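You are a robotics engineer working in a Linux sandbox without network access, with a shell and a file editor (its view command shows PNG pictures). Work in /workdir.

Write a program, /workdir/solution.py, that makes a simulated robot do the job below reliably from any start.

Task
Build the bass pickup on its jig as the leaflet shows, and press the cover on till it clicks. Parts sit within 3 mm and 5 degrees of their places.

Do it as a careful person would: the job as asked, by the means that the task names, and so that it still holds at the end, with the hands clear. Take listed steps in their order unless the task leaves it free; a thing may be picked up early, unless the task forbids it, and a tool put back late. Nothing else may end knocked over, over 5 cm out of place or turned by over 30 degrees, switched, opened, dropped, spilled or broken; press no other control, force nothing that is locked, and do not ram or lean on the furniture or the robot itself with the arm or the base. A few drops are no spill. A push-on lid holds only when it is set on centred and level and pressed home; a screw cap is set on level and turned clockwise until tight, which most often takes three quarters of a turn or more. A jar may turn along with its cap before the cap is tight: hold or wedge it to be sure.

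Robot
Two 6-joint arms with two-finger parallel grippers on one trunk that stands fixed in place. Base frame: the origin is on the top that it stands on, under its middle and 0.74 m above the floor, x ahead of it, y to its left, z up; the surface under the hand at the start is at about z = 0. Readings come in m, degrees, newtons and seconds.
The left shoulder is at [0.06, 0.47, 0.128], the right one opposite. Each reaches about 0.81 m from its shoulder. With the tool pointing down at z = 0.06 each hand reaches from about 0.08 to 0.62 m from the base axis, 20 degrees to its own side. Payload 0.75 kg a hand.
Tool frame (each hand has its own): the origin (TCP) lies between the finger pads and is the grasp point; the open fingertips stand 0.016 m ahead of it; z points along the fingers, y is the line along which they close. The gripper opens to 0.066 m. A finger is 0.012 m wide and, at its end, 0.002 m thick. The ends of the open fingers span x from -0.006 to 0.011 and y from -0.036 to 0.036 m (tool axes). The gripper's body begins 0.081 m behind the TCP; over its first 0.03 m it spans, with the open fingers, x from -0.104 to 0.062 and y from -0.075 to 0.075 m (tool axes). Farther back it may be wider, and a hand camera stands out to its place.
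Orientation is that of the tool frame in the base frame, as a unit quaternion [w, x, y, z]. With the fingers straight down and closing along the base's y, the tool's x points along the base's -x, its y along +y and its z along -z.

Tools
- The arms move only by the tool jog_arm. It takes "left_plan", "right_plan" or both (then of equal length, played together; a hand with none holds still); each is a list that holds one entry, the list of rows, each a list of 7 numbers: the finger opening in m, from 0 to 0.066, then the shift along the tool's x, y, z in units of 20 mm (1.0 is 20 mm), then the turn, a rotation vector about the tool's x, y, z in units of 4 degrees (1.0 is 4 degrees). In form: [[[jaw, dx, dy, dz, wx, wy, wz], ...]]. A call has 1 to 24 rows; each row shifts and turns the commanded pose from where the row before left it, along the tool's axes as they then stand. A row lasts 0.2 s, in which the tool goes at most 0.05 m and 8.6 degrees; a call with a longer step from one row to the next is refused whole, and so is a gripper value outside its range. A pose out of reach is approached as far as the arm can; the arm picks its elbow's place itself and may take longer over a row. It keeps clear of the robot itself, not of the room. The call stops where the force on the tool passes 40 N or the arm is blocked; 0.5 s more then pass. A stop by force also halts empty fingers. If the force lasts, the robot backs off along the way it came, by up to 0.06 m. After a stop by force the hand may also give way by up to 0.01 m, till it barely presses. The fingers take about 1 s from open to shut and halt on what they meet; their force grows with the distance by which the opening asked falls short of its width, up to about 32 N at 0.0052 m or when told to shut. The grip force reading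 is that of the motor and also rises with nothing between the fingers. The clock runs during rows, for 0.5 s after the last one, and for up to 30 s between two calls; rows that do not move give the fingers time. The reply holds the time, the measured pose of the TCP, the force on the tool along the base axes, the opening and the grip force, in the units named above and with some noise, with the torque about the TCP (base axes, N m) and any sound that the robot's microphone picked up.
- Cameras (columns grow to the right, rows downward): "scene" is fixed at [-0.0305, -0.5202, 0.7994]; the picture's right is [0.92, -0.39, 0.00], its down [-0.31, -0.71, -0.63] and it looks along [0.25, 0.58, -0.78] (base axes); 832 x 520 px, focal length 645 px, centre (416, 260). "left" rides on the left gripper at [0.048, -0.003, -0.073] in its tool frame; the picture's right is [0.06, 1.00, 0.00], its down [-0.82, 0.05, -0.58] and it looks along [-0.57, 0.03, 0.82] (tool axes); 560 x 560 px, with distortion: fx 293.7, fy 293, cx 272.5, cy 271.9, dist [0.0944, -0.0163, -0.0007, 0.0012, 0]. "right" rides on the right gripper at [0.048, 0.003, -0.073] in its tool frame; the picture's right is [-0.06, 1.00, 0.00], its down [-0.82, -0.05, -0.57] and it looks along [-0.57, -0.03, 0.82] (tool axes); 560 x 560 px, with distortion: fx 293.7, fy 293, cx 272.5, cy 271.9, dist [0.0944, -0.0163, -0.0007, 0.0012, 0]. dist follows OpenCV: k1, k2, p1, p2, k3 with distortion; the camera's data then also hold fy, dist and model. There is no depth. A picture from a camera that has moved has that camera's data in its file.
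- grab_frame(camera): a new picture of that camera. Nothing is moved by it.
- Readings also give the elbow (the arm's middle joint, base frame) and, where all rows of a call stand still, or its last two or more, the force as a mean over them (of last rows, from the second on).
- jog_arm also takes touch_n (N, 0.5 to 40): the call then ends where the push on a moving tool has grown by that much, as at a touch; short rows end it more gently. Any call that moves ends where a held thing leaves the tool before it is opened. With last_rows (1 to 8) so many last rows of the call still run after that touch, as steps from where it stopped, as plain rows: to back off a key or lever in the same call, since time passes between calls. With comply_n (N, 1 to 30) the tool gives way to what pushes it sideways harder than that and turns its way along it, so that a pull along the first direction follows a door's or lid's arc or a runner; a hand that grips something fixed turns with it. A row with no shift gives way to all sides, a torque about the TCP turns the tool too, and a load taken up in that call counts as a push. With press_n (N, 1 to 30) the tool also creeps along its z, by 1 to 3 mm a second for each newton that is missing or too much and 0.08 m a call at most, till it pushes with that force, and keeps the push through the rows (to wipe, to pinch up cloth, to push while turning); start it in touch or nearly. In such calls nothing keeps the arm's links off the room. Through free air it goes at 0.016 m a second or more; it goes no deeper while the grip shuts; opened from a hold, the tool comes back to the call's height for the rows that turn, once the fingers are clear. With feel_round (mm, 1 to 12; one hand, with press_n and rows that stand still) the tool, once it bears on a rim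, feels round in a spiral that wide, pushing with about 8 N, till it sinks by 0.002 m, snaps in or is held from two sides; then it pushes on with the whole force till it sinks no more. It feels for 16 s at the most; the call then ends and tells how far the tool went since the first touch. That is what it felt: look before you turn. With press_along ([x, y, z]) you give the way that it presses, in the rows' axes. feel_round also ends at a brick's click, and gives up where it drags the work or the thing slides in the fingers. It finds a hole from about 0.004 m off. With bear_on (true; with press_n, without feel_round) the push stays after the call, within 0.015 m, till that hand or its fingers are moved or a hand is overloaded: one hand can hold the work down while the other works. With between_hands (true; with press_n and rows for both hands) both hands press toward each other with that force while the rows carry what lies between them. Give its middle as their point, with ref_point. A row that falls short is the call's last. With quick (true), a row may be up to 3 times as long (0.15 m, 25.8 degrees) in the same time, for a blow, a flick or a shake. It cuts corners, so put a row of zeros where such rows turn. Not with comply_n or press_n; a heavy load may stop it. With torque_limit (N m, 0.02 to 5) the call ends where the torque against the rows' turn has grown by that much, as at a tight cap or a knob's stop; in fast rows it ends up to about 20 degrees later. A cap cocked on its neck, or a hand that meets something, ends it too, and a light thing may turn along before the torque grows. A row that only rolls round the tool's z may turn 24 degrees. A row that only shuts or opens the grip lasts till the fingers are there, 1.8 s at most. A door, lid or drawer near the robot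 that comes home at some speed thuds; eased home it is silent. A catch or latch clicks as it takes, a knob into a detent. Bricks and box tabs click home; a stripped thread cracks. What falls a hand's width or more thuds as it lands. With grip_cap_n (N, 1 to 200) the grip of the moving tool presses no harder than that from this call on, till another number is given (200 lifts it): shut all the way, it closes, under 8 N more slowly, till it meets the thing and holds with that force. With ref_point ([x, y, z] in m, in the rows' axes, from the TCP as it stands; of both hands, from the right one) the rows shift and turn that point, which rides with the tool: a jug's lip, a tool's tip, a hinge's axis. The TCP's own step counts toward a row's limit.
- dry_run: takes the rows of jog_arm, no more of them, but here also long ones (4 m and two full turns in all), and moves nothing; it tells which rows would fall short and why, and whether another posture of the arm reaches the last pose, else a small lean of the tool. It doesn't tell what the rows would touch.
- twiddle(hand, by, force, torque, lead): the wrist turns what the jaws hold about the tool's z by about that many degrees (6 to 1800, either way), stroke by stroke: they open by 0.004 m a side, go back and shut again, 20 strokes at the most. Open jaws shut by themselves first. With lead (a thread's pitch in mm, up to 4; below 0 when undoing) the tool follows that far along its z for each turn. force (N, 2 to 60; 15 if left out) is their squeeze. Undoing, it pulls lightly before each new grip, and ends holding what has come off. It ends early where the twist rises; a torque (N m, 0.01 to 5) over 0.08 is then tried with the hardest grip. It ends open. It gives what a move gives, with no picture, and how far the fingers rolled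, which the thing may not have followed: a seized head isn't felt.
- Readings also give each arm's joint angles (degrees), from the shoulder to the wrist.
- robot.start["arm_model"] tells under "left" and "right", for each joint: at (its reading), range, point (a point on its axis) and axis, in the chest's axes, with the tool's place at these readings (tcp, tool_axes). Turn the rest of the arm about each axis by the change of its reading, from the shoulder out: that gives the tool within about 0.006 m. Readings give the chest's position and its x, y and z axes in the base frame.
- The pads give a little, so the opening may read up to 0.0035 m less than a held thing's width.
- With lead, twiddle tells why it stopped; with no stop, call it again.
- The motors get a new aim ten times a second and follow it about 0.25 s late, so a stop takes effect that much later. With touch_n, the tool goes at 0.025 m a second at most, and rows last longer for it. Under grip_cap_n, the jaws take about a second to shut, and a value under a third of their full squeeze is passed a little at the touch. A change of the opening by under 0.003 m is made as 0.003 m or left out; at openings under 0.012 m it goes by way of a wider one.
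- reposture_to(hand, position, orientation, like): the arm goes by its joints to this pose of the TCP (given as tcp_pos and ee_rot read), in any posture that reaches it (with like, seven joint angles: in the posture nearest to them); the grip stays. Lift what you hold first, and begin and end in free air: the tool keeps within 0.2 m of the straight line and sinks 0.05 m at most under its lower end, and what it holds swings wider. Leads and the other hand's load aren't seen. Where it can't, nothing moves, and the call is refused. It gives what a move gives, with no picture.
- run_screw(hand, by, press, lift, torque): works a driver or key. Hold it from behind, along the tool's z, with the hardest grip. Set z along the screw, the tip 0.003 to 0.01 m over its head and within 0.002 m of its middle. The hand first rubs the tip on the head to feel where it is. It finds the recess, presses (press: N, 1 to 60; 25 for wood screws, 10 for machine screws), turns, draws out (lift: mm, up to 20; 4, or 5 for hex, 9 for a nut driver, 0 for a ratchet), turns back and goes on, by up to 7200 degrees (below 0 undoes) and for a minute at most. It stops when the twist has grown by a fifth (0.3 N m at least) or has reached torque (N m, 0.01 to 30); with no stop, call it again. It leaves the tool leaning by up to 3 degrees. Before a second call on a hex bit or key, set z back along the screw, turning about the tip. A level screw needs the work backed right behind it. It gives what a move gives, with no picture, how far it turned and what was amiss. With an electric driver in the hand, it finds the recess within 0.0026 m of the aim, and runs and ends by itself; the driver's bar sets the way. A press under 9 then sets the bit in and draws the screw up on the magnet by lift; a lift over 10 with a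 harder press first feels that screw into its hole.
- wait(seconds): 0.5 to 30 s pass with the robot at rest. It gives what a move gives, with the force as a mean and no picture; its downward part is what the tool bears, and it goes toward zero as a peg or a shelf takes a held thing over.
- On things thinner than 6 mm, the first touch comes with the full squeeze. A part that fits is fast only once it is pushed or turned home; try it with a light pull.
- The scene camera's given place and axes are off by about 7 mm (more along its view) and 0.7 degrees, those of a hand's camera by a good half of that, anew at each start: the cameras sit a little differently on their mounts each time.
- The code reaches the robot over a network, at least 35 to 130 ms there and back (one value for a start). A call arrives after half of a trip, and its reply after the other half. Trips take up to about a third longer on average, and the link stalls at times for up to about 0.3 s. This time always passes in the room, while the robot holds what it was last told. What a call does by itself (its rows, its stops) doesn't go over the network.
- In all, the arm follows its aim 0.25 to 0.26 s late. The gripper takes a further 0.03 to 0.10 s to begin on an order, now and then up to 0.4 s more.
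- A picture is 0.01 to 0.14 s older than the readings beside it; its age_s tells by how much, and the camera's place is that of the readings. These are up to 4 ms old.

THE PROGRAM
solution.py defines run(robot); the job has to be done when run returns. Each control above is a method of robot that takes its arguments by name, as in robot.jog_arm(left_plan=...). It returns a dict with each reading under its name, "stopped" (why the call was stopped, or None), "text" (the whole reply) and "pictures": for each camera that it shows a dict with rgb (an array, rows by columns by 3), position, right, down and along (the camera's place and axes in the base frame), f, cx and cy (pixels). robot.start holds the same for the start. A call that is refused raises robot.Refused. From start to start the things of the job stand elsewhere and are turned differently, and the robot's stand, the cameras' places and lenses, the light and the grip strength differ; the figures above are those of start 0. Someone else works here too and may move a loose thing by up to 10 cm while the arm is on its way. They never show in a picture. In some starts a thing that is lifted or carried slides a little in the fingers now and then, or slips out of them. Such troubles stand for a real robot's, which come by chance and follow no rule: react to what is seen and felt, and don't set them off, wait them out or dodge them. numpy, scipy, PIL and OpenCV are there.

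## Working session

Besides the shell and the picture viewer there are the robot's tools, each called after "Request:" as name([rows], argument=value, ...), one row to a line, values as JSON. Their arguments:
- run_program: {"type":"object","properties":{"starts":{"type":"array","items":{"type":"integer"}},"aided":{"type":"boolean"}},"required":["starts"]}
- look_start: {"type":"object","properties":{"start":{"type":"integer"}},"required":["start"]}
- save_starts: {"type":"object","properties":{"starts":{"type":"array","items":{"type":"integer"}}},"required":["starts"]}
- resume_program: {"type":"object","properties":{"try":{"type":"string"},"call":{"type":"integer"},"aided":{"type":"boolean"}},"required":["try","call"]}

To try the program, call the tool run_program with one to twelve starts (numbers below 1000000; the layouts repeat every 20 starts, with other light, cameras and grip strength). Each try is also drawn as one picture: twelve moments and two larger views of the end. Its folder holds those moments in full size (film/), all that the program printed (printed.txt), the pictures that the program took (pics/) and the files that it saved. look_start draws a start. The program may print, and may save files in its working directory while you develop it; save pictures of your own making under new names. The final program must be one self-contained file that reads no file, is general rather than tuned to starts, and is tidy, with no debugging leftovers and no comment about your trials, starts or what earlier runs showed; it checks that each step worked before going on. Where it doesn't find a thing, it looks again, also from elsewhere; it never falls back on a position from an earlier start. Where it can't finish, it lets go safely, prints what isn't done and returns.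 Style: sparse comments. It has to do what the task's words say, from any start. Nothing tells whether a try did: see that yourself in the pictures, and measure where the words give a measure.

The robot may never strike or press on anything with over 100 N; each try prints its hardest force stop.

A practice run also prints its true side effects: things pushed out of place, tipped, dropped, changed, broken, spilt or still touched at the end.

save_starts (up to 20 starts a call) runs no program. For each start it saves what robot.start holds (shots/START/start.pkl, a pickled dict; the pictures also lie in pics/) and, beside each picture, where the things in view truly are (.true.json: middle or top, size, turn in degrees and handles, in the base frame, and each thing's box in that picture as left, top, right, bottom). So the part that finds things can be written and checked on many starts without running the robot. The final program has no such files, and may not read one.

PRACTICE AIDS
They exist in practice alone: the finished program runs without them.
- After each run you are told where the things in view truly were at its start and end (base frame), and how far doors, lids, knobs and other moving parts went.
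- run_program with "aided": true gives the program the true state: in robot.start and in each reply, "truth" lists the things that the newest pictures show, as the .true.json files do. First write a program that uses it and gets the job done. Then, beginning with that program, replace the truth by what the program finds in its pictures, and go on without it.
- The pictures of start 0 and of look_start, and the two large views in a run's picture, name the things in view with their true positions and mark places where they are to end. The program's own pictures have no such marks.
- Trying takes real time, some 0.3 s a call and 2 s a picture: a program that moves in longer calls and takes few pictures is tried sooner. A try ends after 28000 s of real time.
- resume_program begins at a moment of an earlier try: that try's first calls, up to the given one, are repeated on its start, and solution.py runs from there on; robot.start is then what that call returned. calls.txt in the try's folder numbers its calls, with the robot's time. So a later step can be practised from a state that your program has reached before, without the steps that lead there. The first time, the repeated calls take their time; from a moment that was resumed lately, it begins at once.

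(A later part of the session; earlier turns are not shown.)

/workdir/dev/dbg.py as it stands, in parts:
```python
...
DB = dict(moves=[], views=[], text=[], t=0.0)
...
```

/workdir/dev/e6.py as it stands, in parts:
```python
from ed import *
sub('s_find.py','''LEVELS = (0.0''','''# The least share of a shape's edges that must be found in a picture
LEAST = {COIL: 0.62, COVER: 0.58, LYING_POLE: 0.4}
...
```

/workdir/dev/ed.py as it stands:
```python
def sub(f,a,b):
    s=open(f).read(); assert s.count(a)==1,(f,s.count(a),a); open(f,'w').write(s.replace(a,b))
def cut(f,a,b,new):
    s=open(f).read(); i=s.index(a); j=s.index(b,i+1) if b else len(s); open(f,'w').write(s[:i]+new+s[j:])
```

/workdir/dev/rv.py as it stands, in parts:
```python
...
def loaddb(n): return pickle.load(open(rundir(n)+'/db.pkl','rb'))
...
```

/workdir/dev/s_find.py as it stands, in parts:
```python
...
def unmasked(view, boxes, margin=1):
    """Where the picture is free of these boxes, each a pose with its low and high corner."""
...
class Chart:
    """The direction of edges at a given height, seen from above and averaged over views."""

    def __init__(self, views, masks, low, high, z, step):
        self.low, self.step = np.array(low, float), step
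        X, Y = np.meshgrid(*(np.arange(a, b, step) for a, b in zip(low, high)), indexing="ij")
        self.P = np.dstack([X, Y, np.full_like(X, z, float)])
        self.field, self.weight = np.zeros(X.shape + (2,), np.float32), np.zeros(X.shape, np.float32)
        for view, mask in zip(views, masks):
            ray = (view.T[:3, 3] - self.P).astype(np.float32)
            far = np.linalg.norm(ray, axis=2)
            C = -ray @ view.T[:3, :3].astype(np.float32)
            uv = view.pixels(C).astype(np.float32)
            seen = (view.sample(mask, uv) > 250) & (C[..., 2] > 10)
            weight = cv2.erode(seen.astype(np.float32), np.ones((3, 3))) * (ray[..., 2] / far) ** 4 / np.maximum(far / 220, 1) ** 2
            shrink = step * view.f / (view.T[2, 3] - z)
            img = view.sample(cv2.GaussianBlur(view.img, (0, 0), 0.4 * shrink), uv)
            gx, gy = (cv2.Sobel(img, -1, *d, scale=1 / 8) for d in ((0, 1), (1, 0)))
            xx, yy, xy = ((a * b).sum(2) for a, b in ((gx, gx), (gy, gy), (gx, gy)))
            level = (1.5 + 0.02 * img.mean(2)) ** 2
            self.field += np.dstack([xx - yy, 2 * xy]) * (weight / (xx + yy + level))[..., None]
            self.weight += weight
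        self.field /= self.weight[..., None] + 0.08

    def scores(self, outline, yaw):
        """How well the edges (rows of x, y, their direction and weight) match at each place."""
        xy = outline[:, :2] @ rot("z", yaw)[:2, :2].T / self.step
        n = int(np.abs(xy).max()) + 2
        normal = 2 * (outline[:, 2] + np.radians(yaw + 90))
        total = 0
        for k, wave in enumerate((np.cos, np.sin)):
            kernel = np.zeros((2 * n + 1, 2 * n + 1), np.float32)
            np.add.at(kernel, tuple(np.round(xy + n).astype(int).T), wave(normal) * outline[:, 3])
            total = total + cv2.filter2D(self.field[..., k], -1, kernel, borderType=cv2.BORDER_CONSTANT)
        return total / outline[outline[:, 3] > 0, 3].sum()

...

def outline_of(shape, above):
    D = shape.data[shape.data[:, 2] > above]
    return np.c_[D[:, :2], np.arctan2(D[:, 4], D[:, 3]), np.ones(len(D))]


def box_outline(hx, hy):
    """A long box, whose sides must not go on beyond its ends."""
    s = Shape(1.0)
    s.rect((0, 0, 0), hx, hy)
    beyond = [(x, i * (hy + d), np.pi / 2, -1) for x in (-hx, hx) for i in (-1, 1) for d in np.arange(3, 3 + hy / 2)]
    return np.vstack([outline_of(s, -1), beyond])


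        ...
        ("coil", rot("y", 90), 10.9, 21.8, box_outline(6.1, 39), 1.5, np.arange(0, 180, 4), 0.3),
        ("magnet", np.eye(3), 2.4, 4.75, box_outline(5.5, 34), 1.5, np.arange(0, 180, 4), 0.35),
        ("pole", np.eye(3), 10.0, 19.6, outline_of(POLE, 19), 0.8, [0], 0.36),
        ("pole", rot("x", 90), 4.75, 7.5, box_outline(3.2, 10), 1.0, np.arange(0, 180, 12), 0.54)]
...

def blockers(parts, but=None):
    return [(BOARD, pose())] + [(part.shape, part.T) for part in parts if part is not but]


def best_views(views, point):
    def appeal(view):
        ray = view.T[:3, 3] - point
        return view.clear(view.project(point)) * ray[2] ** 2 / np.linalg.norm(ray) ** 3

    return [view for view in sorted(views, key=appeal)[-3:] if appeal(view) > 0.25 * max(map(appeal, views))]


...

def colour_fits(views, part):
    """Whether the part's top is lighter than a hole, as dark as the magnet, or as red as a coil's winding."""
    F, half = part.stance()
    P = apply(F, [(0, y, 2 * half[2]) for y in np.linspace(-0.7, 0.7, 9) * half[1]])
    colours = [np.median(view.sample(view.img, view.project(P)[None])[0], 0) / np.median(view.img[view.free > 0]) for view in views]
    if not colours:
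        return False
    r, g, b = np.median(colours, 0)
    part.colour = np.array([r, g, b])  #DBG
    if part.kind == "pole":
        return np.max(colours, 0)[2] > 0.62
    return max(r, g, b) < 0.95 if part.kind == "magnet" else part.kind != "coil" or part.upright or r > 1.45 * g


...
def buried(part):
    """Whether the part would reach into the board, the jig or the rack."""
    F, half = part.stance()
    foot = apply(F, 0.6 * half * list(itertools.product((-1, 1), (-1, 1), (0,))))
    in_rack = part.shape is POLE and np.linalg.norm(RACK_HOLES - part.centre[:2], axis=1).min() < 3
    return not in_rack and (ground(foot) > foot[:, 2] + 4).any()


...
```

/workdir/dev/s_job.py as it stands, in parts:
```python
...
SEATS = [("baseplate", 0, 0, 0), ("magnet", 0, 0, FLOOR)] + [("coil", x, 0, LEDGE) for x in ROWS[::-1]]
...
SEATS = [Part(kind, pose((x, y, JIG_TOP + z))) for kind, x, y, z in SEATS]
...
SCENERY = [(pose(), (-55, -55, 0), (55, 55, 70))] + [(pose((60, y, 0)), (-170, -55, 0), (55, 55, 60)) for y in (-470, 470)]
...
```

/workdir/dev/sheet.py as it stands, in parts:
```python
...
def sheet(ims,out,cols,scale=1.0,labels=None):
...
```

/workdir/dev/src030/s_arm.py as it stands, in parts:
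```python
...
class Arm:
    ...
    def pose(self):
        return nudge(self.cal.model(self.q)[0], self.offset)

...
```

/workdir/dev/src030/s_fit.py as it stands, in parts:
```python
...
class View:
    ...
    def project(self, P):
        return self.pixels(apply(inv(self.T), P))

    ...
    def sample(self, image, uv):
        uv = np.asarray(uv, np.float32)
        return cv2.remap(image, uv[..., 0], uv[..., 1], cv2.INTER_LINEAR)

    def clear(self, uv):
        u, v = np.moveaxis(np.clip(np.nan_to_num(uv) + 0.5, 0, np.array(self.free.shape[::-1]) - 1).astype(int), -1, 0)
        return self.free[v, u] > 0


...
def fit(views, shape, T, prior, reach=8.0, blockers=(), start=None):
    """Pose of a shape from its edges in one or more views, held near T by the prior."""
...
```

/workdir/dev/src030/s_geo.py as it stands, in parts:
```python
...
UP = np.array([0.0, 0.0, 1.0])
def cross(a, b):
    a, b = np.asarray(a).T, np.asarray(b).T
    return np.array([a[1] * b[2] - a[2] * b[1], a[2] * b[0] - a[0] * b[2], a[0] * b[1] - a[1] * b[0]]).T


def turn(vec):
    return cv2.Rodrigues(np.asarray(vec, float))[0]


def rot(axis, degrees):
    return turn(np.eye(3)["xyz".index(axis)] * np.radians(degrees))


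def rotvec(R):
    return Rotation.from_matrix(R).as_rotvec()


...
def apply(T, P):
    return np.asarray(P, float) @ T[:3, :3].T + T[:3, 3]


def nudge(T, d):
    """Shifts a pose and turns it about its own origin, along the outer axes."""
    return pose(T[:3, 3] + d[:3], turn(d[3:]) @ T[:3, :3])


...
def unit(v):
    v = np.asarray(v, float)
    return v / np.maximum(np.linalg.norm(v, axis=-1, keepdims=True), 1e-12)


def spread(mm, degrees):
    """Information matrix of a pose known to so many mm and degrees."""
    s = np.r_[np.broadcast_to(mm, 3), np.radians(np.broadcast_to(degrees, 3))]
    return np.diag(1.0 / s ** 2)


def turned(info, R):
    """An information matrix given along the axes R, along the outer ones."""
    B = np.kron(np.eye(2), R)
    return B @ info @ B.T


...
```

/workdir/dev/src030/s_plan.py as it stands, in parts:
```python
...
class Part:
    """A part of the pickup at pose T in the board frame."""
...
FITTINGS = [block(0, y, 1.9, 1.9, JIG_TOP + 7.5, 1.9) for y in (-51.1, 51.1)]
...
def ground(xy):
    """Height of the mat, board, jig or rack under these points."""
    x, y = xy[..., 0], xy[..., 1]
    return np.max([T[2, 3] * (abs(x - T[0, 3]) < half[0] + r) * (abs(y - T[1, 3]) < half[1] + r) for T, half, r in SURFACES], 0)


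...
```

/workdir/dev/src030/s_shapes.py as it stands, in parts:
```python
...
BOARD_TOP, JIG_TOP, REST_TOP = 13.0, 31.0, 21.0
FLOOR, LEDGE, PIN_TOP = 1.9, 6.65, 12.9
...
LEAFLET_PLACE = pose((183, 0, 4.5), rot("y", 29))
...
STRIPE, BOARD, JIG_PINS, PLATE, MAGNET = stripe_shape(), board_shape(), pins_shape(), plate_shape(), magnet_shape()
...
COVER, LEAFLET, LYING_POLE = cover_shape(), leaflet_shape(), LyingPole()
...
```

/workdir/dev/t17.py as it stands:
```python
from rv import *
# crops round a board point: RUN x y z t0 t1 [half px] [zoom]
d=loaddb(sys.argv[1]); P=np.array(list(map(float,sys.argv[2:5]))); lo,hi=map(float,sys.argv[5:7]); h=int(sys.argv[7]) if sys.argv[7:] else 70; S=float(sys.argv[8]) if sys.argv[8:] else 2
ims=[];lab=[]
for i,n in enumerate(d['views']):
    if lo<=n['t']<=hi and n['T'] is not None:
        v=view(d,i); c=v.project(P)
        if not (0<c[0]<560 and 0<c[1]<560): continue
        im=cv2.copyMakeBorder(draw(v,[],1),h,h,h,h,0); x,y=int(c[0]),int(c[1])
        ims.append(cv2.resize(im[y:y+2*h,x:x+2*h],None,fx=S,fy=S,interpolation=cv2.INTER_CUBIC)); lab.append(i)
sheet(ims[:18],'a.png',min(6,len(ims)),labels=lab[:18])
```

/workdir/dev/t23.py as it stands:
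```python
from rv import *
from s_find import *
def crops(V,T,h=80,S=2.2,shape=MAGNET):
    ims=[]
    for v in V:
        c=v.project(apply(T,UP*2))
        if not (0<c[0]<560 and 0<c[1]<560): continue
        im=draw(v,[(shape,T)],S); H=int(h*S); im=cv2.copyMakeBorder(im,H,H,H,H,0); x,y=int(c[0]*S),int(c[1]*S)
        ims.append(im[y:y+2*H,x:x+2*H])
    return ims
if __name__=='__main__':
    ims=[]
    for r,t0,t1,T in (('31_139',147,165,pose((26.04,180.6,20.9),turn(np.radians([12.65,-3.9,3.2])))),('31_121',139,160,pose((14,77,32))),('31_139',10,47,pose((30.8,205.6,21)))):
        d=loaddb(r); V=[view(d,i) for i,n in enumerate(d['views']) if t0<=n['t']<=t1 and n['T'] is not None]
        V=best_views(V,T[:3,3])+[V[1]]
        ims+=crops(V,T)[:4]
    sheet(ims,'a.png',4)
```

View /workdir/dev/a.png

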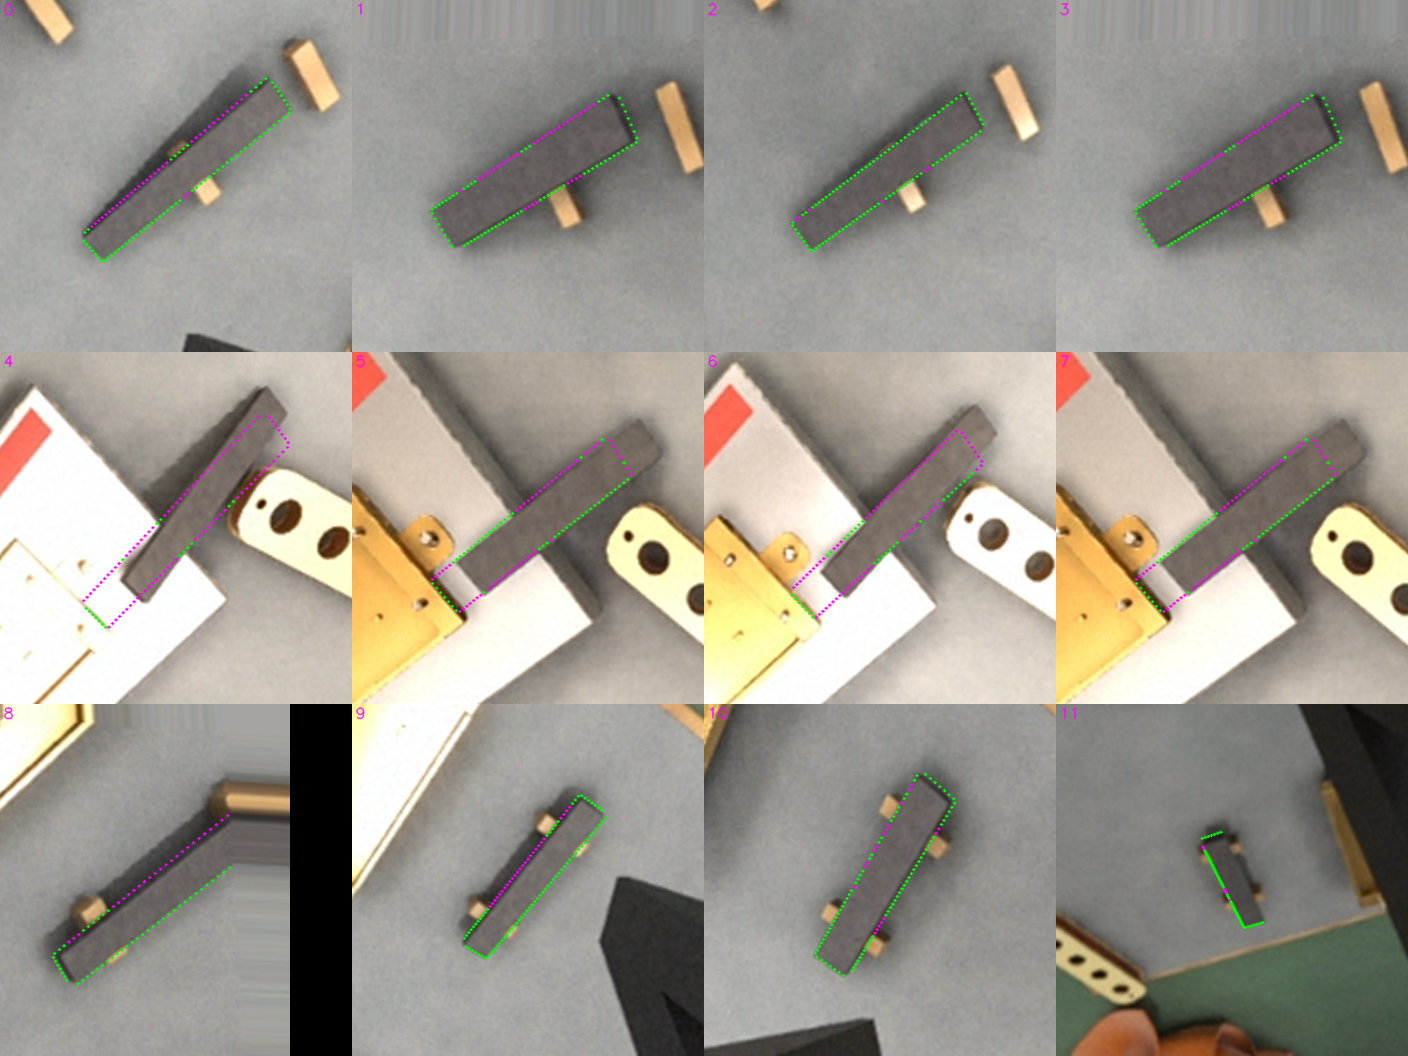

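```bash
cd /workdir/dev; mkdir -p src031; cp s_*.py src031/; cat ed.py; cat > e7.py <<'EOF'
from ed import *
F='s_find.py'
sub(F,'''    """The direction of edges at a given height, seen from above and averaged over views."""

''','''    """The direction of edges at a given height, seen from above and averaged over views."""

    SYMMETRY = 2

''')
sub(F,'''            gx, gy = (cv2.Sobel(img, -1, *d, scale=1 / 8) for d in ((0, 1), (1, 0)))
            xx, yy, xy = ((a * b).sum(2) for a, b in ((gx, gx), (gy, gy), (gx, gy)))
            level = (1.5 + 0.02 * img.mean(2)) ** 2
            self.field += np.dstack([xx - yy, 2 * xy]) * (weight / (xx + yy + level))[..., None]
            self.weight += weight
        self.field /= self.weight[..., None] + 0.08
''','''            self.field += self.edges(img) * weight[..., None]
            self.weight += weight
        self.field /= self.weight[..., None] + 0.08

    def edges(self, img):
        gx, gy = (cv2.Sobel(img, -1, *d, scale=1 / 8) for d in ((0, 1), (1, 0)))
        xx, yy, xy = ((a * b).sum(2) for a, b in ((gx, gx), (gy, gy), (gx, gy)))
        return np.dstack([xx - yy, 2 * xy]) / (xx + yy + (1.5 + 0.02 * img.mean(2)) ** 2)[..., None]
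''')
sub(F,'normal = 2 * (outline[:, 2] + np.radians(yaw + 90))','normal = self.SYMMETRY * (outline[:, 2] + np.radians(yaw - 90))')
sub(F,'''def outline_of(''','''class ShadeChart(Chart):
    """A chart on which only dark things on a lighter ground match."""

    SYMMETRY = 1

    def edges(self, img):
        grey = img.max(2)
        slope = np.dstack([cv2.Sobel(grey, -1, *d, scale=1 / 8) for d in ((0, 1), (1, 0))])
        return slope / (np.linalg.norm(slope, axis=2) + 1.5 + 0.03 * grey)[..., None]


def outline_of(''')
sub(F,'np.pi / 2, -1) for x in','np.sign(x) * np.pi / 2, -1) for x in')
sub(F,'''        ("magnet", np.eye(3), 2.4, 4.75, box_outline(5.5, 34), 1.5, np.arange(0, 180, 4), 0.35),
''','')
sub(F,'''def colour_fits(views, part):''','''def darkness(views, part):
    """How much darker the magnet's whole top is than what lies on three of its four sides."""
    top = [(x, y, 4.75) for x in (-2.5, 2.5) for y in np.linspace(-31, 31, 10)]
    sides = [[(x, y, 2) for y in np.linspace(-28, 28, 7)] for x in (-11, 11)] + [[(x, y, 2) for x in (-3, 0, 3)] for y in (-41, 41)]
    ratios = []
    for view in views:
        spots = [view.project(apply(part.T, P)) for P in [top] + sides]
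        inner, *outer = [view.sample(view.img, uv[view.clear(uv)][None])[0].max(1) for uv in spots if view.clear(uv).any()] or [None]
        if len(outer) > 2 and view.clear(spots[0]).mean() > 0.5:
            ratios.append(sorted(map(np.median, outer))[1] / max(inner.max(), 1))
    return np.median(ratios) if ratios else 0.0


def colour_fits(views, part):''')
open(F,'a').write('''

def find_magnet(views, known, scenery, low, high):
    """The magnet, if it shows. It may have come to lie on other things, and aslant."""
    masks = [unmasked(view, scenery + [part.box for part in known if part.kind in ("coil", "cover")]) for view in views]
    peaks, best = [], (1.0, None)
    for level in (0, BOARD_TOP, REST_TOP, JIG_TOP, JIG_TOP + LEDGE):
        chart = ShadeChart(views, masks, low, high, level + 4.75, 1.5)
        peaks += chart.peaks(box_outline(5.5, 34), np.arange(0, 180, 4), ground(chart.P) <= level, 0.15, 25)
    for match, at, yaw in sorted(peaks, key=lambda peak: -peak[0])[:8]:
        near = best_views(views, at)
        for tip, shift in itertools.product((0, -13, 13, -26, 26), (0, -9, 9)):
            T = pose(at, rot("z", yaw) @ rot("x", tip)) @ pose((0, shift, -4.75))
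            found = fit(near, MAGNET, T, spread([6, 6, 4], 6), 8, blockers(known)[:1])
            part = Part("magnet", found.T)
            part.score, dark = found.score, darkness(near, part)
            if DB.get("tell") and found.score > 0.45: print("   %.2f" % match, at, yaw, tip, shift, "-> %.2f %.2f" % (found.score, dark), part.centre, np.degrees(rotvec(found.T[:3, :3])), buried(part))  #DBG
            if found.score > 0.5 and found.count > 60 and not buried(part):
                best = max(best, (found.score * min(dark, 1.6) + 0.25, part), key=lambda option: option[0])
    return [best[1]] if best[1] else []
''')
EOF
python e7.py; cat > t24.py <<'EOF'
from rv import *
from s_find import *
from s_job import SCENERY, SEATS
import time,re
def stock(d,t):
    line=[l for l in d['text'] if 'STOCK' in l and float(l.split()[0])<=t][-1]
    return eval(line.split('STOCK')[1])
def known(d,t):
    K=[Part('baseplate',SEATS[0].T)]
    for kind,shape in (('coil','COIL'),('cover','COVER'),('pole','POLE')):
        for k,c,l,s in stock(d,t):
            if k!=kind: continue
            Ts=[T for n in d['views'] if n['t']<=t for nm,T in n['items'] if nm==shape and np.linalg.norm(Part(kind,T).centre-c)<2]
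            if Ts: K.append(Part(kind,Ts[-1]))
    return K
CASES=[('31_120',154,175,(14,94)),('31_131',145,165,(0,37)),('31_139',147,165,(26,180)),('31_121',139,160,(12,90)),('31_121',376,391,(110,46)),('31_120',324,395,None),('31_131',165,228,None),('31_131',229,328,None),('31_139',165,228,None)]
if __name__=='__main__':
  for k in map(int,sys.argv[1:]) if sys.argv[1:] else range(len(CASES)):
    r,t0,t1,at=CASES[k]
    d=loaddb(r); V=[view(d,i) for i,n in enumerate(d['views']) if t0<=n['t']<=t1 and n['T'] is not None]
    V=V[:5] if at else V
    DB['tell']=bool(sys.argv[1:]); t=time.time()
    lo,hi=((at[0]-140,at[1]-140),(at[0]+140,at[1]+140)) if at else ((-280,-480),(340,450))
    F=find_magnet(V,known(d,100),[(LEAFLET_PLACE,*LEAFLET.boxes[0])],lo,hi)
    print(r,t0,len(V),'%.0fs'%(time.time()-t),[(p.centre,np.degrees(rotvec(p.T[:3,:3])),round(p.score,2),round(float(darkness(best_views(V,p.centre),p)),2)) for p in F])
EOF
python t24.py
```

```text
def sub(f,a,b):
    s=open(f).read(); assert s.count(a)==1,(f,s.count(a),a); open(f,'w').write(s.replace(a,b))
def cut(f,a,b,new):
    s=open(f).read(); i=s.index(a); j=s.index(b,i+1) if b else len(s); open(f,'w').write(s[:i]+new+s[j:])
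31_120 154 5 6s []
31_131 145 5 8s [(array([-0.24, 37.17, 41.19]), array([ 0.22, -1.6 , -0.16]), np.float64(0.89), 1.7)]
31_139 147 5 9s []
31_121 139 5 7s []
31_121 376 5 5s [(array([110.92,  45.97,  16.49]), array([-0.13, -1.81, 29.32]), np.float64(0.86), 1.32)]
31_120 324 20 30s []
31_131 165 19 23s [(array([-201.46,  124.05,   46.33]), array([ 15.45, -23.06,  92.84]), np.float64(0.81), 2.25)]
31_131 229 20 22s [(array([-0.38, 37.02, 40.02]), array([ 1.71,  1.38, -0.18]), np.float64(0.85), 1.43)]
31_139 165 20 23s []
```

```bash
cd /workdir/dev; python t24.py 2 3 | cut -c1-170 | awk 'NR<=70'; python t17.py 31_131 -201 124 46 165 228 110 1.0
```

```text
   0.54 [-10.5   82.    35.75] 88 0 0 -> 0.75 0.84 [-10.62  72.85  17.67] [-2.66  5.33 88.95] True
   0.54 [-10.5   82.    35.75] 88 0 -9 -> 0.73 0.87 [ 0.55 72.53 17.04] [-5.76  1.97 90.75] True
   0.54 [-10.5   82.    35.75] 88 0 9 -> 0.58 0.86 [-19.1   73.08  18.09] [ 0.84  7.43 87.49] True
   0.54 [-10.5   82.    35.75] 88 -13 0 -> 0.73 0.80 [-13.93  72.88  17.74] [-2.94  5.32 88.94] True
   0.54 [-10.5   82.    35.75] 88 -13 -9 -> 0.72 0.86 [ 0.49 72.62 17.21] [-7.16  1.96 91.01] True
   0.54 [-10.5   82.    35.75] 88 -13 9 -> 0.73 0.83 [-14.81  72.37  16.69] [-4.53  1.31 90.55] True
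   0.54 [-10.5   82.    35.75] 88 13 0 -> 0.72 0.74 [-14.15  72.33  16.56] [ 1.45  3.98 88.02] True
   0.54 [-10.5   82.    35.75] 88 13 -9 -> 0.74 0.78 [-4.21 72.3  16.45] [ 0.82  5.79 87.76] True
   0.54 [-10.5   82.    35.75] 88 13 9 -> 0.55 0.90 [-19.03  73.64  19.14] [ 2.54 12.04 85.8 ] True
   0.54 [-10.5   82.    35.75] 88 -26 0 -> 0.64 0.99 [-8.94 77.01 24.77] [-22.05  -2.07  95.51] True
   0.54 [-10.5   82.    35.75] 88 -26 -9 -> 0.55 0.97 [ 0.67 76.91 24.8 ] [-12.94  -8.62  97.49] True
   0.54 [-10.5   82.    35.75] 88 -26 9 -> 0.58 1.21 [-16.5   75.25  21.47] [-28.31  -0.83  95.29] True
   0.54 [-10.5   82.    35.75] 88 26 0 -> 0.63 0.69 [-13.45  75.02  21.26] [ 6.73 20.05 80.23] True
   0.54 [-10.5   82.    35.75] 88 26 -9 -> 0.69 0.73 [-5.42 72.57 16.76] [ 6.2  11.64 84.41] True
   0.54 [-10.5   82.    35.75] 88 26 9 -> 0.59 1.01 [-17.44  77.19  24.66] [ 6.19 28.29 79.33] True
   0.54 [-16.5   76.    17.75] 100 -13 0 -> 0.72 0.73 [-13.77  71.09  12.38] [-7.02 -8.28 92.01] True
   0.54 [-16.5   76.    17.75] 100 -13 -9 -> 0.69 0.70 [-7.09 71.37 13.71] [-6.66 -7.41 92.58] True
   0.54 [-16.5   76.    17.75] 100 -13 9 -> 0.67 0.84 [-24.09  70.23  10.66] [-8.22 -9.44 93.6 ] True
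   0.54 [-16.5   76.    17.75] 100 13 0 -> 0.74 1.15 [-15.48  73.21  11.85] [ 9.06 11.66 90.82] True
   0.54 [-16.5   76.    17.75] 100 13 -9 -> 0.73 0.67 [-11.14  70.83  13.35] [ 6.11 10.1  84.97] True
   0.54 [-16.5   76.    17.75] 100 -26 0 -> 0.60 0.79 [-16.41  69.45   8.88] [-13.67 -16.73  96.52] True
   0.54 [-16.5   76.    17.75] 100 -26 -9 -> 0.63 0.75 [-6.23 70.35 11.71] [-16.56 -15.43  96.61] True
   0.54 [-16.5   76.    17.75] 100 -26 9 -> 0.71 0.82 [-25.87  68.97   6.27] [-14.87 -17.86  95.95] True
   0.54 [-16.5   76.    17.75] 100 26 0 -> 0.60 0.85 [-17.42  76.51   7.63] [ 19.28  18.55 100.17] True
   0.54 [-16.5   76.    17.75] 100 26 -9 -> 0.76 1.25 [-11.1   72.01  10.94] [ 9.8  16.09 87.05] True
   0.54 [-10.5   77.5   25.75] 84 0 0 -> 0.72 0.83 [-14.14  72.42  16.65] [ 1.86  4.44 88.2 ] True
   0.54 [-10.5   77.5   25.75] 84 0 -9 -> 0.77 0.79 [-3.91 72.15 16.16] [-0.77  2.37 89.21] True
   0.54 [-10.5   77.5   25.75] 84 0 9 -> 0.68 0.84 [-15.12  72.32  16.37] [ 2.73  4.05 88.04] True
   0.54 [-10.5   77.5   25.75] 84 -13 0 -> 0.75 0.81 [-10.13  72.13  16.18] [-3.29  1.16 90.21] True
   0.54 [-10.5   77.5   25.75] 84 -13 -9 -> 0.70 0.81 [ 0.37 72.21 16.33] [-7.66 -0.76 92.17] True
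   0.54 [-10.5   77.5   25.75] 84 -13 9 -> 0.49 0.77 [-17.11  71.81  14.38] [-4.92 -1.57 90.19] True
   0.54 [-10.5   77.5   25.75] 84 13 0 -> 0.72 0.82 [-14.86  71.27  13.98] [ 8.84  4.63 85.98] True
   0.54 [-10.5   77.5   25.75] 84 13 -9 -> 0.73 0.72 [-5.86 71.95 15.46] [ 5.36  6.6  86.19] True
   0.54 [-10.5   77.5   25.75] 84 13 9 -> 0.72 0.80 [-14.87  71.55  14.66] [ 7.49  5.4  86.17] True
   0.54 [-10.5   77.5   25.75] 84 -26 0 -> 0.65 0.87 [-9.38 71.68 14.17] [-14.72  -4.19  92.7 ] True
   0.54 [-10.5   77.5   25.75] 84 -26 -9 -> 0.56 0.92 [-1.02 74.49 20.03] [-15.5   -2.07  94.97] True
   0.54 [-10.5   77.5   25.75] 84 -26 9 -> 0.70 0.92 [-20.52  70.54  12.36] [-13.86  -5.83  94.1 ] True
   0.54 [-10.5   77.5   25.75] 84 26 0 -> 0.68 0.67 [-14.7   71.    13.72] [11.12 10.84 82.93] True
   0.54 [-10.5   77.5   25.75] 84 26 -9 -> 0.69 0.59 [-6.61 70.09 12.22] [12.14 14.27 80.53] True
   0.54 [-10.5   77.5   25.75] 84 26 9 -> 0.56 0.81 [-17.1   73.    17.85] [ 8.46 25.42 77.81] True
   0.52 [10.5  77.5  25.75] 92 0 0 -> 0.70 0.94 [10.33 71.94 15.47] [-1.58  0.34 90.85] True
   0.52 [10.5  77.5  25.75] 92 0 -9 -> 0.62 0.92 [19.06 72.3  16.09] [-1.94  2.36 90.52] True
   0.52 [10.5  77.5  25.75] 92 0 9 -> 0.70 0.80 [ 1.13 72.06 15.99] [-2.46  1.2  90.31] True
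   0.52 [10.5  77.5  25.75] 92 -13 0 -> 0.76 0.75 [10.39 71.11 15.04] [-5.41 -2.73 94.42] True
   0.52 [10.5  77.5  25.75] 92 -13 -9 -> 0.58 0.88 [15.89 72.65 17.38] [-14.66  -3.87  94.37] True
   0.52 [10.5  77.5  25.75] 92 -13 9 -> 0.68 0.75 [ 0.33 71.77 15.45] [-6.72 -2.78 92.57] True
   0.52 [10.5  77.5  25.75] 92 13 0 -> 0.71 0.90 [10.75 71.56 14.78] [ 1.35  5.85 88.08] True
   0.52 [10.5  77.5  25.75] 92 13 -9 -> 0.64 0.94 [15.58 72.66 16.99] [-3.98 -1.09 91.91] True
   0.52 [10.5  77.5  25.75] 92 13 9 -> 0.74 0.78 [ 6.04 71.84 15.35] [ 1.92  7.64 87.46] True
   0.52 [10.5  77.5  25.75] 92 -26 0 -> 0.71 0.66 [11.21 70.15 12.85] [-12.6   -8.98  97.5 ] True
   0.52 [10.5  77.5  25.75] 92 -26 -9 -> 0.55 0.87 [17.27 71.93 15.95] [-22.69 -20.5   98.69] True
   0.52 [10.5  77.5  25.75] 92 -26 9 -> 0.64 0.66 [ 2.68 69.77 11.9 ] [-17.58 -12.04  97.75] True
   0.52 [10.5  77.5  25.75] 92 26 0 -> 0.65 0.56 [10.05 70.99 13.65] [ 9.38 16.75 81.66] True
   0.52 [10.5  77.5  25.75] 92 26 -9 -> 0.63 0.91 [17.42 70.62 12.38] [ 7.49 13.78 84.22] True
   0.52 [10.5  77.5  25.75] 92 26 9 -> 0.67 0.63 [-0.15 72.02 15.65] [ 7.22 15.82 83.09] True
   0.51 [15.   76.   17.75] 80 0 0 -> 0.51 0.88 [15.98 82.77 12.13] [ 2.9  -1.31 87.31] False
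   0.51 [15.   76.   17.75] 80 -13 9 -> 0.72 1.13 [10.39 71.71 14.02] [-5.63 -3.2  92.36] True
   0.51 [15.   76.   17.75] 80 13 0 -> 0.66 0.63 [14.82 70.39 12.62] [ 9.87  8.43 83.33] True
   0.51 [15.   76.   17.75] 80 13 -9 -> 0.70 0.72 [21.91 70.01 11.61] [ 8.7   7.21 84.68] True
   0.51 [15.   76.   17.75] 80 13 9 -> 0.73 0.74 [ 5.53 71.18 13.45] [ 7.83  7.95 85.64] True
   0.51 [15.   76.   17.75] 80 -26 9 -> 0.70 1.17 [11.46 71.18 10.48] [-17.27 -10.34  93.82] True
   0.51 [15.   76.   17.75] 80 26 0 -> 0.59 0.54 [11.19 69.59 10.64] [18.15 18.82 76.85] True
   0.51 [15.   76.   17.75] 80 26 -9 -> 0.66 0.95 [20.32 68.8   6.48] [16.76 14.68 81.36] True
   0.51 [15.   76.   17.75] 80 26 9 -> 0.68 0.67 [ 4.64 70.74 12.28] [12.66 13.75 82.25] True
   0.50 [-10.5  85.   42.4] 88 0 0 -> 0.70 0.80 [-12.03  72.93  17.85] [-0.27  7.29 87.8 ] True
   0.50 [-10.5  85.   42.4] 88 0 -9 -> 0.72 0.87 [ 0.24 72.9  17.75] [-5.11  3.59 90.04] True
   0.50 [-10.5  85.   42.4] 88 0 9 -> 0.60 0.94 [-18.58  73.76  19.5 ] [-1.49 10.16 87.45] True
   0.50 [-10.5  85.   42.4] 88 -13 0 -> 0.58 1.33 [-12.17  78.33  27.29] [-16.93   3.65  93.66] True
   0.50 [-10.5  85.   42.4] 88 -13 -9 -> 0.54 1.28 [ 1.44 79.45 29.43] [-8.47 -2.93 94.21] True
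   0.50 [-10.5  85.   42.4] 88 -13 9 -> 0.50 1.14 [-18.97  75.19  22.03] [-7.94  1.73 92.25] True
```

View /workdir/dev/a.png

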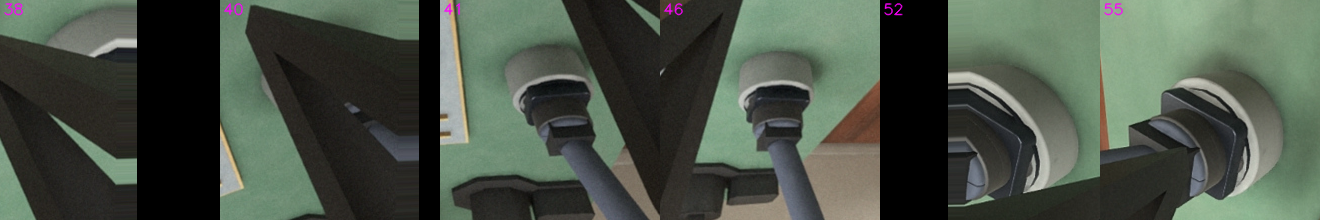

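```bash
cd /workdir/dev; cat > e8.py <<'EOF'
from ed import *
F='s_find.py'
cut(F,'def find_magnet(',None,'''def find_magnet(views, known, scenery, low, high):
    """The magnet, if it shows. It may have come to lie on other things, and aslant."""
    masks = [unmasked(view, scenery + JIG_SIDES + [part.box for part in known if part.kind in ("coil", "cover")]) for view in views]
    peaks, tried, best = [], [], (0.62, None)
    for level in (0, BOARD_TOP, REST_TOP, JIG_TOP, JIG_TOP + LEDGE):
        chart = ShadeChart(views, masks, low, high, level + 4.75, 1.5)
        under = ground(chart.P)
        peaks += chart.peaks(box_outline(5.5, 34), np.arange(0, 180, 4), (under <= level) & (under >= min(level, BOARD_TOP)), 0.15, 25)
    for match, at, yaw in sorted(peaks, key=lambda peak: -peak[0]):
        if len(tried) > 8 or sum(np.hypot(*(at - other)[:2]) < 30 for other in tried) > 1:
            continue
        tried.append(at)
        near = best_views(views, at)
        for tip, shift in itertools.product((0, -13, 13, -26, 26), (0, -9, 9)):
            T = pose(at, rot("z", yaw) @ rot("x", tip)) @ pose((0, shift, -4.75))
            found = fit(near, MAGNET, T, spread([6, 6, 4], [6, 3, 6]), 8, blockers([]))
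            part = Part("magnet", found.T)
            part.score = found.score
            if found.score > 0.5 and found.count > 60 and not buried(part):
                if DB.get("tell"): print("   %.2f" % match, at, yaw, tip, shift, "-> %.2f %.2f" % (found.score, darkness(near, part)), part.centre, np.degrees(rotvec(found.T[:3, :3])))  #DBG
                best = max(best, (found.score * min(darkness(near, part), 1.4), part), key=lambda option: option[0])
    return [best[1]] if best[1] else []
''')
sub(F,'''

def blockers(''','''JIG_SIDES = [(pose(), (x, -75, BOARD_TOP), (x, 75, JIG_TOP)) for x in (-45, 45)]
JIG_SIDES += [(pose(), (-45, y, BOARD_TOP), (45, y, JIG_TOP)) for y in (-75, 75)]


def blockers(''')
EOF
python e8.py; python - <<'EOF'
from ed import *
sub('t24.py',"[(LEAFLET_PLACE,*LEAFLET.boxes[0])]","[(LEAFLET_PLACE,*LEAFLET.boxes[0])]+[(pose(TR[r])@T,*b) for T,*b in SCENERY]")
sub('t24.py',"CASES=[","TR={'31_120':(-251,-5,0),'31_121':(-251,-5,0),'31_131':(-201,95,0),'31_139':(-251,-5,0)}\nCASES=[")
EOF
python t24.py; python t24.py 2 3 | cut -c1-150 | awk '{k=$1 $2 $3; if (n[k]++<3) print}' | head -50
```

```text
31_120 154 5 5s [(array([-26.84, -20.94,  31.3 ]), array([ 0.63, -1.64, -0.2 ]), np.float64(0.78), 0.97)]
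31_131 145 5 5s [(array([-0.26, 37.18, 41.1 ]), array([ 0.28, -0.96, -0.17]), np.float64(0.89), 1.7)]
31_139 147 5 4s []
31_121 139 5 4s []
31_121 376 5 6s [(array([110.92,  45.98,  16.51]), array([-0.38, -1.4 , 29.31]), np.float64(0.86), 1.32)]
31_120 324 20 25s [(array([  89.27, -129.98,   24.2 ]), array([ -1.89,   1.73, 150.31]), np.float64(0.63), 1.11)]
31_131 165 19 27s [(array([-0.28, 37.01, 40.24]), array([ 1.96,  0.4 , -0.19]), np.float64(0.89), 1.45)]
31_131 229 20 22s [(array([-0.34, 37.03, 40.05]), array([ 1.62,  0.82, -0.22]), np.float64(0.85), 1.43)]
31_139 165 20 21s []
   0.39 [-28.5  269.5   25.75] 92 13 0 -> 0.52 0.87 [-30.22 268.92  21.8 ] [ 7.79 12.69 91.05]
   0.39 [ 21.   178.    17.75] 12 13 0 -> 0.51 1.14 [ 23.2  179.75  16.23] [1.39 3.48 7.57]
   0.37 [-75.   85.   42.4] 4 0 0 -> 0.52 0.71 [-76.74  80.3   30.38] [-2.76  0.14  0.49]
   0.37 [-75.   85.   42.4] 4 0 -9 -> 0.58 0.80 [-76.74  72.16  30.34] [-1.63  0.4   0.25]
   0.37 [-75.   85.   42.4] 4 -13 -9 -> 0.58 0.91 [-76.52  75.76  32.09] [-8.17  0.65  1.22]
31_139 147 5 4s []
   0.33 [14.5  43.   35.75] 0 13 0 -> 0.51 1.00 [16.57 37.74 32.81] [8.52 0.76 3.57]
31_121 139 5 4s []
```

```bash
cd /workdir/dev; cat > e9.py <<'EOF'
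from ed import *
F='s_find.py'
cut(F,'def find_magnet(',None,'''def find_magnet(views, known, scenery, low, high):
    """The magnet, if it shows. It may have come to lie on other things, and aslant."""
    def attempt(T):
        near = best_views(views, T[:3, 3])
        found = fit(near, MAGNET, T, spread([6, 6, 4], [6, 3, 6]), 8, blockers([]))
        part = Part("magnet", found.T)
        part.score = found.score * min(darkness(near, part) / 1.25, 1) ** 2 * (found.count > 60 and part.upright and not buried(part))
        return part

    def best_of(parts, count):
        parts = sorted(parts, key=lambda part: -part.score)
        return [part for k, part in enumerate(parts) if all(np.linalg.norm(part.centre - other.centre) > 4 for other in parts[:k])][:count]

    masks = [unmasked(view, scenery + [part.box for part in known if part.kind in ("coil", "cover")]) for view in views]
    peaks, rng = [], np.random.default_rng(0)
    for level in (0, BOARD_TOP, REST_TOP, JIG_TOP, JIG_TOP + LEDGE):
        chart = ShadeChart(views, masks, low, high, level + 4.75, 1.5)
        under = ground(chart.P)
        peaks += chart.peaks(box_outline(5.5, 34), np.arange(0, 180, 4), (under <= level) & (under >= min(level, BOARD_TOP)), 0.15, 25)
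    peaks = sorted(peaks, key=lambda peak: -peak[0])[:80]
    pool = [attempt(pose(at - 4.75 * UP, rot("z", yaw) @ rot("x", tip))) for _, at, yaw in peaks for tip in (0, -16, 16)]
    for count in (16, 12, 8, 6, 4, 3):
        pool = best_of(pool, count)
        if DB.get("tell"): print([(np.round(p.centre).astype(int).tolist(), round(float(p.score), 2)) for p in pool[:6]])  #DBG
        shakes = rng.normal(size=(8, 6)) * [2.5, 6, 4, 0.14, 0.03, 0.07]
        pool += [attempt(part.T @ nudge(pose(), shake)) for part in pool for shake in shakes]
    return [part for part in best_of(pool, 1) if part.score > 0.55]
''')
sub(F,'''JIG_SIDES = [(pose(), (x, -75, BOARD_TOP), (x, 75, JIG_TOP)) for x in (-45, 45)]
JIG_SIDES += [(pose(), (-45, y, BOARD_TOP), (45, y, JIG_TOP)) for y in (-75, 75)]
''','\n')
EOF
python e9.py; sed -i 's/^MARKS += \(.*\)$/MARKS += \1/' s_find.py; (python t24.py 0 1 2 3 4 > o1.txt & python t24.py 5 6 8 > o2.txt; wait); cat o1.txt o2.txt | grep -B1 "^31"| cut -c1-200; grep -n -A4 "^MARKS +=" s_find.py
```

```text
[([-27, -39, 31], 0.54), ([-27, -14, 31], 0.49), ([-27, -1, 31], 0.48)]
31_120 154 5 16s []
--
[([0, 37, 41], 0.89), ([0, 50, 41], 0.66), ([-1, 37, 51], 0.53)]
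31_131 145 5 17s [(array([-0.24, 37.17, 41.09]), array([ 0.58, -1.62, -0.21]), np.float64(0.89), 1.7)]
--
[([26, 180, 23], 0.56), ([24, 180, 14], 0.44), ([-77, 187, 30], 0.38)]
31_139 147 5 20s [(array([ 25.93, 180.13,  22.95]), array([11.96, -2.63,  3.07]), np.float64(0.56), 1.17)]
--
[([-39, 23, 30], 0.56), ([-39, 13, 31], 0.52), ([-39, 4, 31], 0.51)]
31_121 139 5 20s [(array([-38.57,  22.75,  30.34]), array([   5.05,    0.46, -179.69]), np.float64(0.56), 0.98)]
--
[([111, 46, 17], 0.9), ([113, 42, 17], 0.56), ([-27, -3, 30], 0.56)]
31_121 376 5 19s [(array([110.69,  45.95,  17.48]), array([-2.42,  9.13, 29.3 ]), np.float64(0.9), 1.32)]
--
[([-27, -12, 31], 0.5), ([89, -130, 24], 0.49), ([91, -269, 13], 0.48)]
31_120 324 20 41s []
--
[([0, 37, 40], 0.89), ([189, 399, 20], 0.59), ([190, 402, 16], 0.58)]
31_131 165 19 38s [(array([-0.3 , 37.01, 40.22]), array([ 1.86,  0.25, -0.2 ]), np.float64(0.89), 1.45)]
--
[([-71, -187, 13], 0.51), ([-71, -182, 14], 0.5), ([-29, -5, 32], 0.45)]
31_139 165 20 39s []
124:MARKS += [(T, (*-(half + r), -8), (*(half + r), 0)) for T, half, r in FITTINGS]
125-
126-
127-
128-def blockers(parts, but=None):
```

```bash
cd /workdir/dev; cat > t25.py <<'EOF'
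from t24 import *
np.set_printoptions(precision=0,linewidth=220)
def rep(V,T):
    top = [(x, y, 4.75) for x in (-2.5, 2.5) for y in np.linspace(-31, 31, 10)]
    sides = [[(x, y, 2) for y in np.linspace(-28, 28, 7)] for x in (-11, 11)] + [[(x, y, 2) for x in (-3, 0, 3)] for y in (-41, 41)]
    for v in best_views(V,T[:3,3]):
        S=[v.sample(v.img,v.project(apply(T,P))[None])[0] for P in [top]+sides]
        print('   ',v.name,'top',np.median(S[0],0),'min/max %.0f %.0f'%(S[0].max(1).min(),S[0].max(1).max()),'sides',np.array([np.median(s.max(1)) for s in S[1:]]),'med %.0f'%np.median(v.img[v.free>0]))
def P(c,r): R=turn(np.radians(r)); return pose(np.array(c)-R[:,2]*2.4,R)
for k,Ts in ((2,[P((25.93,180.13,22.95),(11.96,-2.63,3.07))]),(3,[P((-38.57,22.75,30.34),(5,.46,-179.7)),P((13,87,28),(-20,0,0))]),(4,[P((110.9,46,16.5),(0,0,29.3))]),(0,[P((-27,-14,31),(0,0,0))]),(1,[P((-.24,37.17,41.1),(0,0,0))])):
    r,t0,t1,at=CASES[k]; d=loaddb(r); V=[view(d,i) for i,n in enumerate(d['views']) if t0<=n['t']<=t1 and n['T'] is not None][:5]
    for T in Ts: print(r,T[:3,3]); rep(V,T)
EOF
python t25.py
```

```text
31_139 [ 26. 181.  21.]
    v35 top [116. 110. 108.] min/max 108 127 sides [100. 148. 167. 232.] med 158
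    v33 top [100.  94.  92.] min/max 97 105 sides [130. 117. 156.  94.] med 159
    v32 top [98. 94. 92.] min/max 95 104 sides [122. 126. 152. 100.] med 155
31_121 [-38.  23.  28.]
    v34 top [242. 136. 115.] min/max 83 254 sides [254. 106. 252.  83.] med 187
    v32 top [244. 122. 101.] min/max 233 254 sides [228. 160. 254. 245.] med 201
    v35 top [238. 123. 105.] min/max 223 254 sides [254. 105. 254. 249.] med 162
31_121 [13. 86. 26.]
    v35 top [121. 110. 101.] min/max 112 136 sides [174. 109. 254. 201.] med 162
    v33 top [115. 103.  95.] min/max 110 122 sides [163.  97. 160. 183.] med 194
    v32 top [124. 113. 103.] min/max 116 139 sides [174. 122. 245. 211.] med 201
31_121 [111.  46.  14.]
    v68 top [124. 113. 103.] min/max 119 130 sides [183. 174. 188. 166.] med 192
    v70 top [151. 139. 130.] min/max 143 165 sides [205. 213. 214. 209.] med 170
    v67 top [127. 116. 107.] min/max 119 140 sides [177. 191. 195. 184.] med 179
31_120 [-27. -14.  29.]
    v33 top [120. 122. 121.] min/max 112 135 sides [197. 153. 121. 131.] med 132
    v36 top [149. 151. 146.] min/max 133 179 sides [193. 214. 144. 184.] med 119
    v37 top [128. 132. 133.] min/max 125 140 sides [175. 127. 134. 141.] med 132
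31_131 [-0. 37. 39.]
    v34 top [103. 102.  99.] min/max 0 113 sides [165. 166.   0. 106.] med 147
    v33 top [125. 122. 120.] min/max 119 134 sides [231. 254. 255. 168.] med 153
    v35 top [125. 123. 119.] min/max 0 141 sides [228. 245.   0. 154.] med 128
```

```bash
cd /workdir/dev; cat > e10.py <<'EOF'
from ed import *
F='s_find.py'
cut(F,'def darkness(','def colour_fits','''def dark_bar(views, part):
    """From 0 to 1, how much the magnet's place looks like an even dark grey bar on a lighter ground."""
    top = [(x, y, 4.75) for x in (-2.5, 2.5) for y in np.linspace(-31, 31, 10)]
    sides = [[(x, y, 2) for y in np.linspace(-28, 28, 7)] for x in (-11, 11)] + [[(x, y, 2) for x in (-3, 0, 3)] for y in (-41, 41)]
    marks = []
    for view in views:
        spots = [view.project(apply(part.T, P)) for P in [top] + sides]
        if view.clear(spots[0]).mean() > 0.5 and sum(view.clear(uv).any() for uv in spots) > 3:
            inner, *outer = [view.sample(view.img, uv[view.clear(uv)][None])[0] for uv in spots if view.clear(uv).any()]
            low, high = np.percentile(inner.max(1), (5, 95)) + 1
            contrast = np.mean(sorted(np.median(side.max(1)) for side in outer)[1:]) / high
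            plain = high < 1.4 * low and np.ptp(np.median(inner, 0)) < 0.25 * high and 0.4 < low / np.median(view.img[view.free > 0]) < 1
            marks.append(plain * np.clip((contrast - 1) / 0.28, 0, 1))
    return np.median(marks) if marks else 0.0


''')
sub(F,'''        near = best_views(views, T[:3, 3])
        found = fit(near, MAGNET, T, spread([6, 6, 4], [6, 3, 6]), 8, blockers([]))
        part = Part("magnet", found.T)
        part.score = found.score * min(darkness(near, part) / 1.25, 1) ** 2 * (found.count > 60 and part.upright and not buried(part))
''','''        near, x = best_views(views, T[:3, 3]), unit(cross(T[:3, 1], UP))
        T = pose(T[:3, 3], np.c_[x, T[:3, 1], cross(x, T[:3, 1])])
        found = fit(near, MAGNET, T, turned(spread([6, 6, 4], [6, 2, 6]), T[:3, :3]), 8, blockers([]))
        part = Part("magnet", found.T)
        part.score = found.score * dark_bar(near, part) * (found.count > 60 and part.upright and not buried(part))
''')
sub(F,'''[2.5, 6, 4, 0.14, 0.03, 0.07]''','''[2.5, 6, 4, 0.14, 0, 0.07]''')
sub(F,'''for T, half, r in FITTINGS]



''','''for T, half, r in FITTINGS]


''')
sub('t24.py',"darkness(","dark_bar(")
EOF
python e10.py; (python t24.py 0 1 2 3 4 > o1.txt & python t24.py 5 6 8 > o2.txt; wait); cat o1.txt o2.txt | grep -B1 "^31"| cut -c1-200
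```

```text
[([54, -35, 13], 0.4), ([53, -25, 15], 0.36), ([51, -22, 20], 0.34)]
31_120 154 5 27s []
--
[([0, 37, 41], 0.89), ([0, 50, 41], 0.66), ([0, 37, 51], 0.55)]
31_131 145 5 31s [(array([-0.28, 37.2 , 40.87]), array([ 0.88, -0.55, -0.23]), np.float64(0.89), 1.0)]
--
[([26, 180, 23], 0.61), ([23, 180, 17], 0.5), ([22, 178, 32], 0.47)]
31_139 147 5 31s [(array([ 25.91, 180.04,  23.04]), array([12.53, -2.74,  3.18]), np.float64(0.63), 0.98)]
--
[([-49, 19, 43], 0.38), ([-49, -17, 41], 0.37), ([-49, 14, 42], 0.36)]
31_121 139 5 27s []
--
[([111, 46, 17], 0.86), ([11, 84, 44], 0.5), ([0, 83, 38], 0.48)]
31_121 376 5 32s [(array([110.92,  45.97,  16.51]), array([-0.37, -0.56, 29.29]), np.float64(0.86), 1.0)]
--
[([229, 230, 4], 0.46), ([53, -126, 24], 0.42), ([57, -119, 21], 0.41)]
31_120 324 20 50s []
--
[([0, 37, 40], 0.89), ([-49, 33, 41], 0.5), ([-49, 28, 38], 0.47)]
31_131 165 19 50s [(array([-0.27, 37.02, 40.25]), array([ 1.73,  0.38, -0.14]), np.float64(0.89), 1.0)]
--
[([-49, 6, 37], 0.64), ([-49, 0, 37], 0.58), ([-49, -12, 37], 0.56)]
31_139 165 20 52s [(array([-49.31,   6.35,  37.  ]), array([  -3.65,    1.  , -179.93]), np.float64(0.64), 1.0)]
```

```bash
cd /workdir/dev; cat > t26.py <<'EOF'
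from t24 import *
from t23 import crops
r,t0,t1,at=CASES[3]; d=loaddb(r); V=[view(d,i) for i,n in enumerate(d['views']) if t0<=n['t']<=t1 and n['T'] is not None][:5]
rng=np.random.default_rng(0); res=[]
near=best_views(V,np.array([13,87,28.]))
for k in range(200):
    T=pose((13,87,26),rot('x',-18))@nudge(pose(),rng.normal(size=6)*[2.5,6,5,.14,0,.07])
    f=fit(near,MAGNET,T,turned(spread([6,6,4],[6,2,6]),T[:3,:3]),8,blockers([])); p=Part('magnet',f.T); res.append((f.score,dark_bar(near,p),buried(p),f.count,p))
res.sort(key=lambda x:-x[0]*x[1])
for x in res[:6]: print(x[:4],x[4].centre,np.degrees(rotvec(x[4].T[:3,:3])))
sheet(crops(V,res[0][4].T),'a.png',5)
EOF
python t26.py
```

```text
(np.float64(0.6661064830285759), np.float64(1.0), np.False_, 312) [14.36 87.61 28.84] [-22.61   0.77   0.71]
(np.float64(0.6659663613399428), np.float64(1.0), np.False_, 312) [14.36 87.62 28.84] [-22.63   0.7    0.73]
(np.float64(0.6654759566893984), np.float64(1.0), np.False_, 312) [14.36 87.61 28.83] [-22.6    0.64   0.74]
(np.float64(0.6652491362673882), np.float64(1.0), np.False_, 312) [14.35 87.62 28.85] [-22.73   0.99   0.66]
(np.float64(0.6651298760442549), np.float64(1.0), np.False_, 312) [14.35 87.63 28.88] [-22.74   0.91   0.67]
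(np.float64(0.6650777302027224), np.float64(1.0), np.False_, 312) [14.36 87.62 28.81] [-22.58   0.53   0.77]
```

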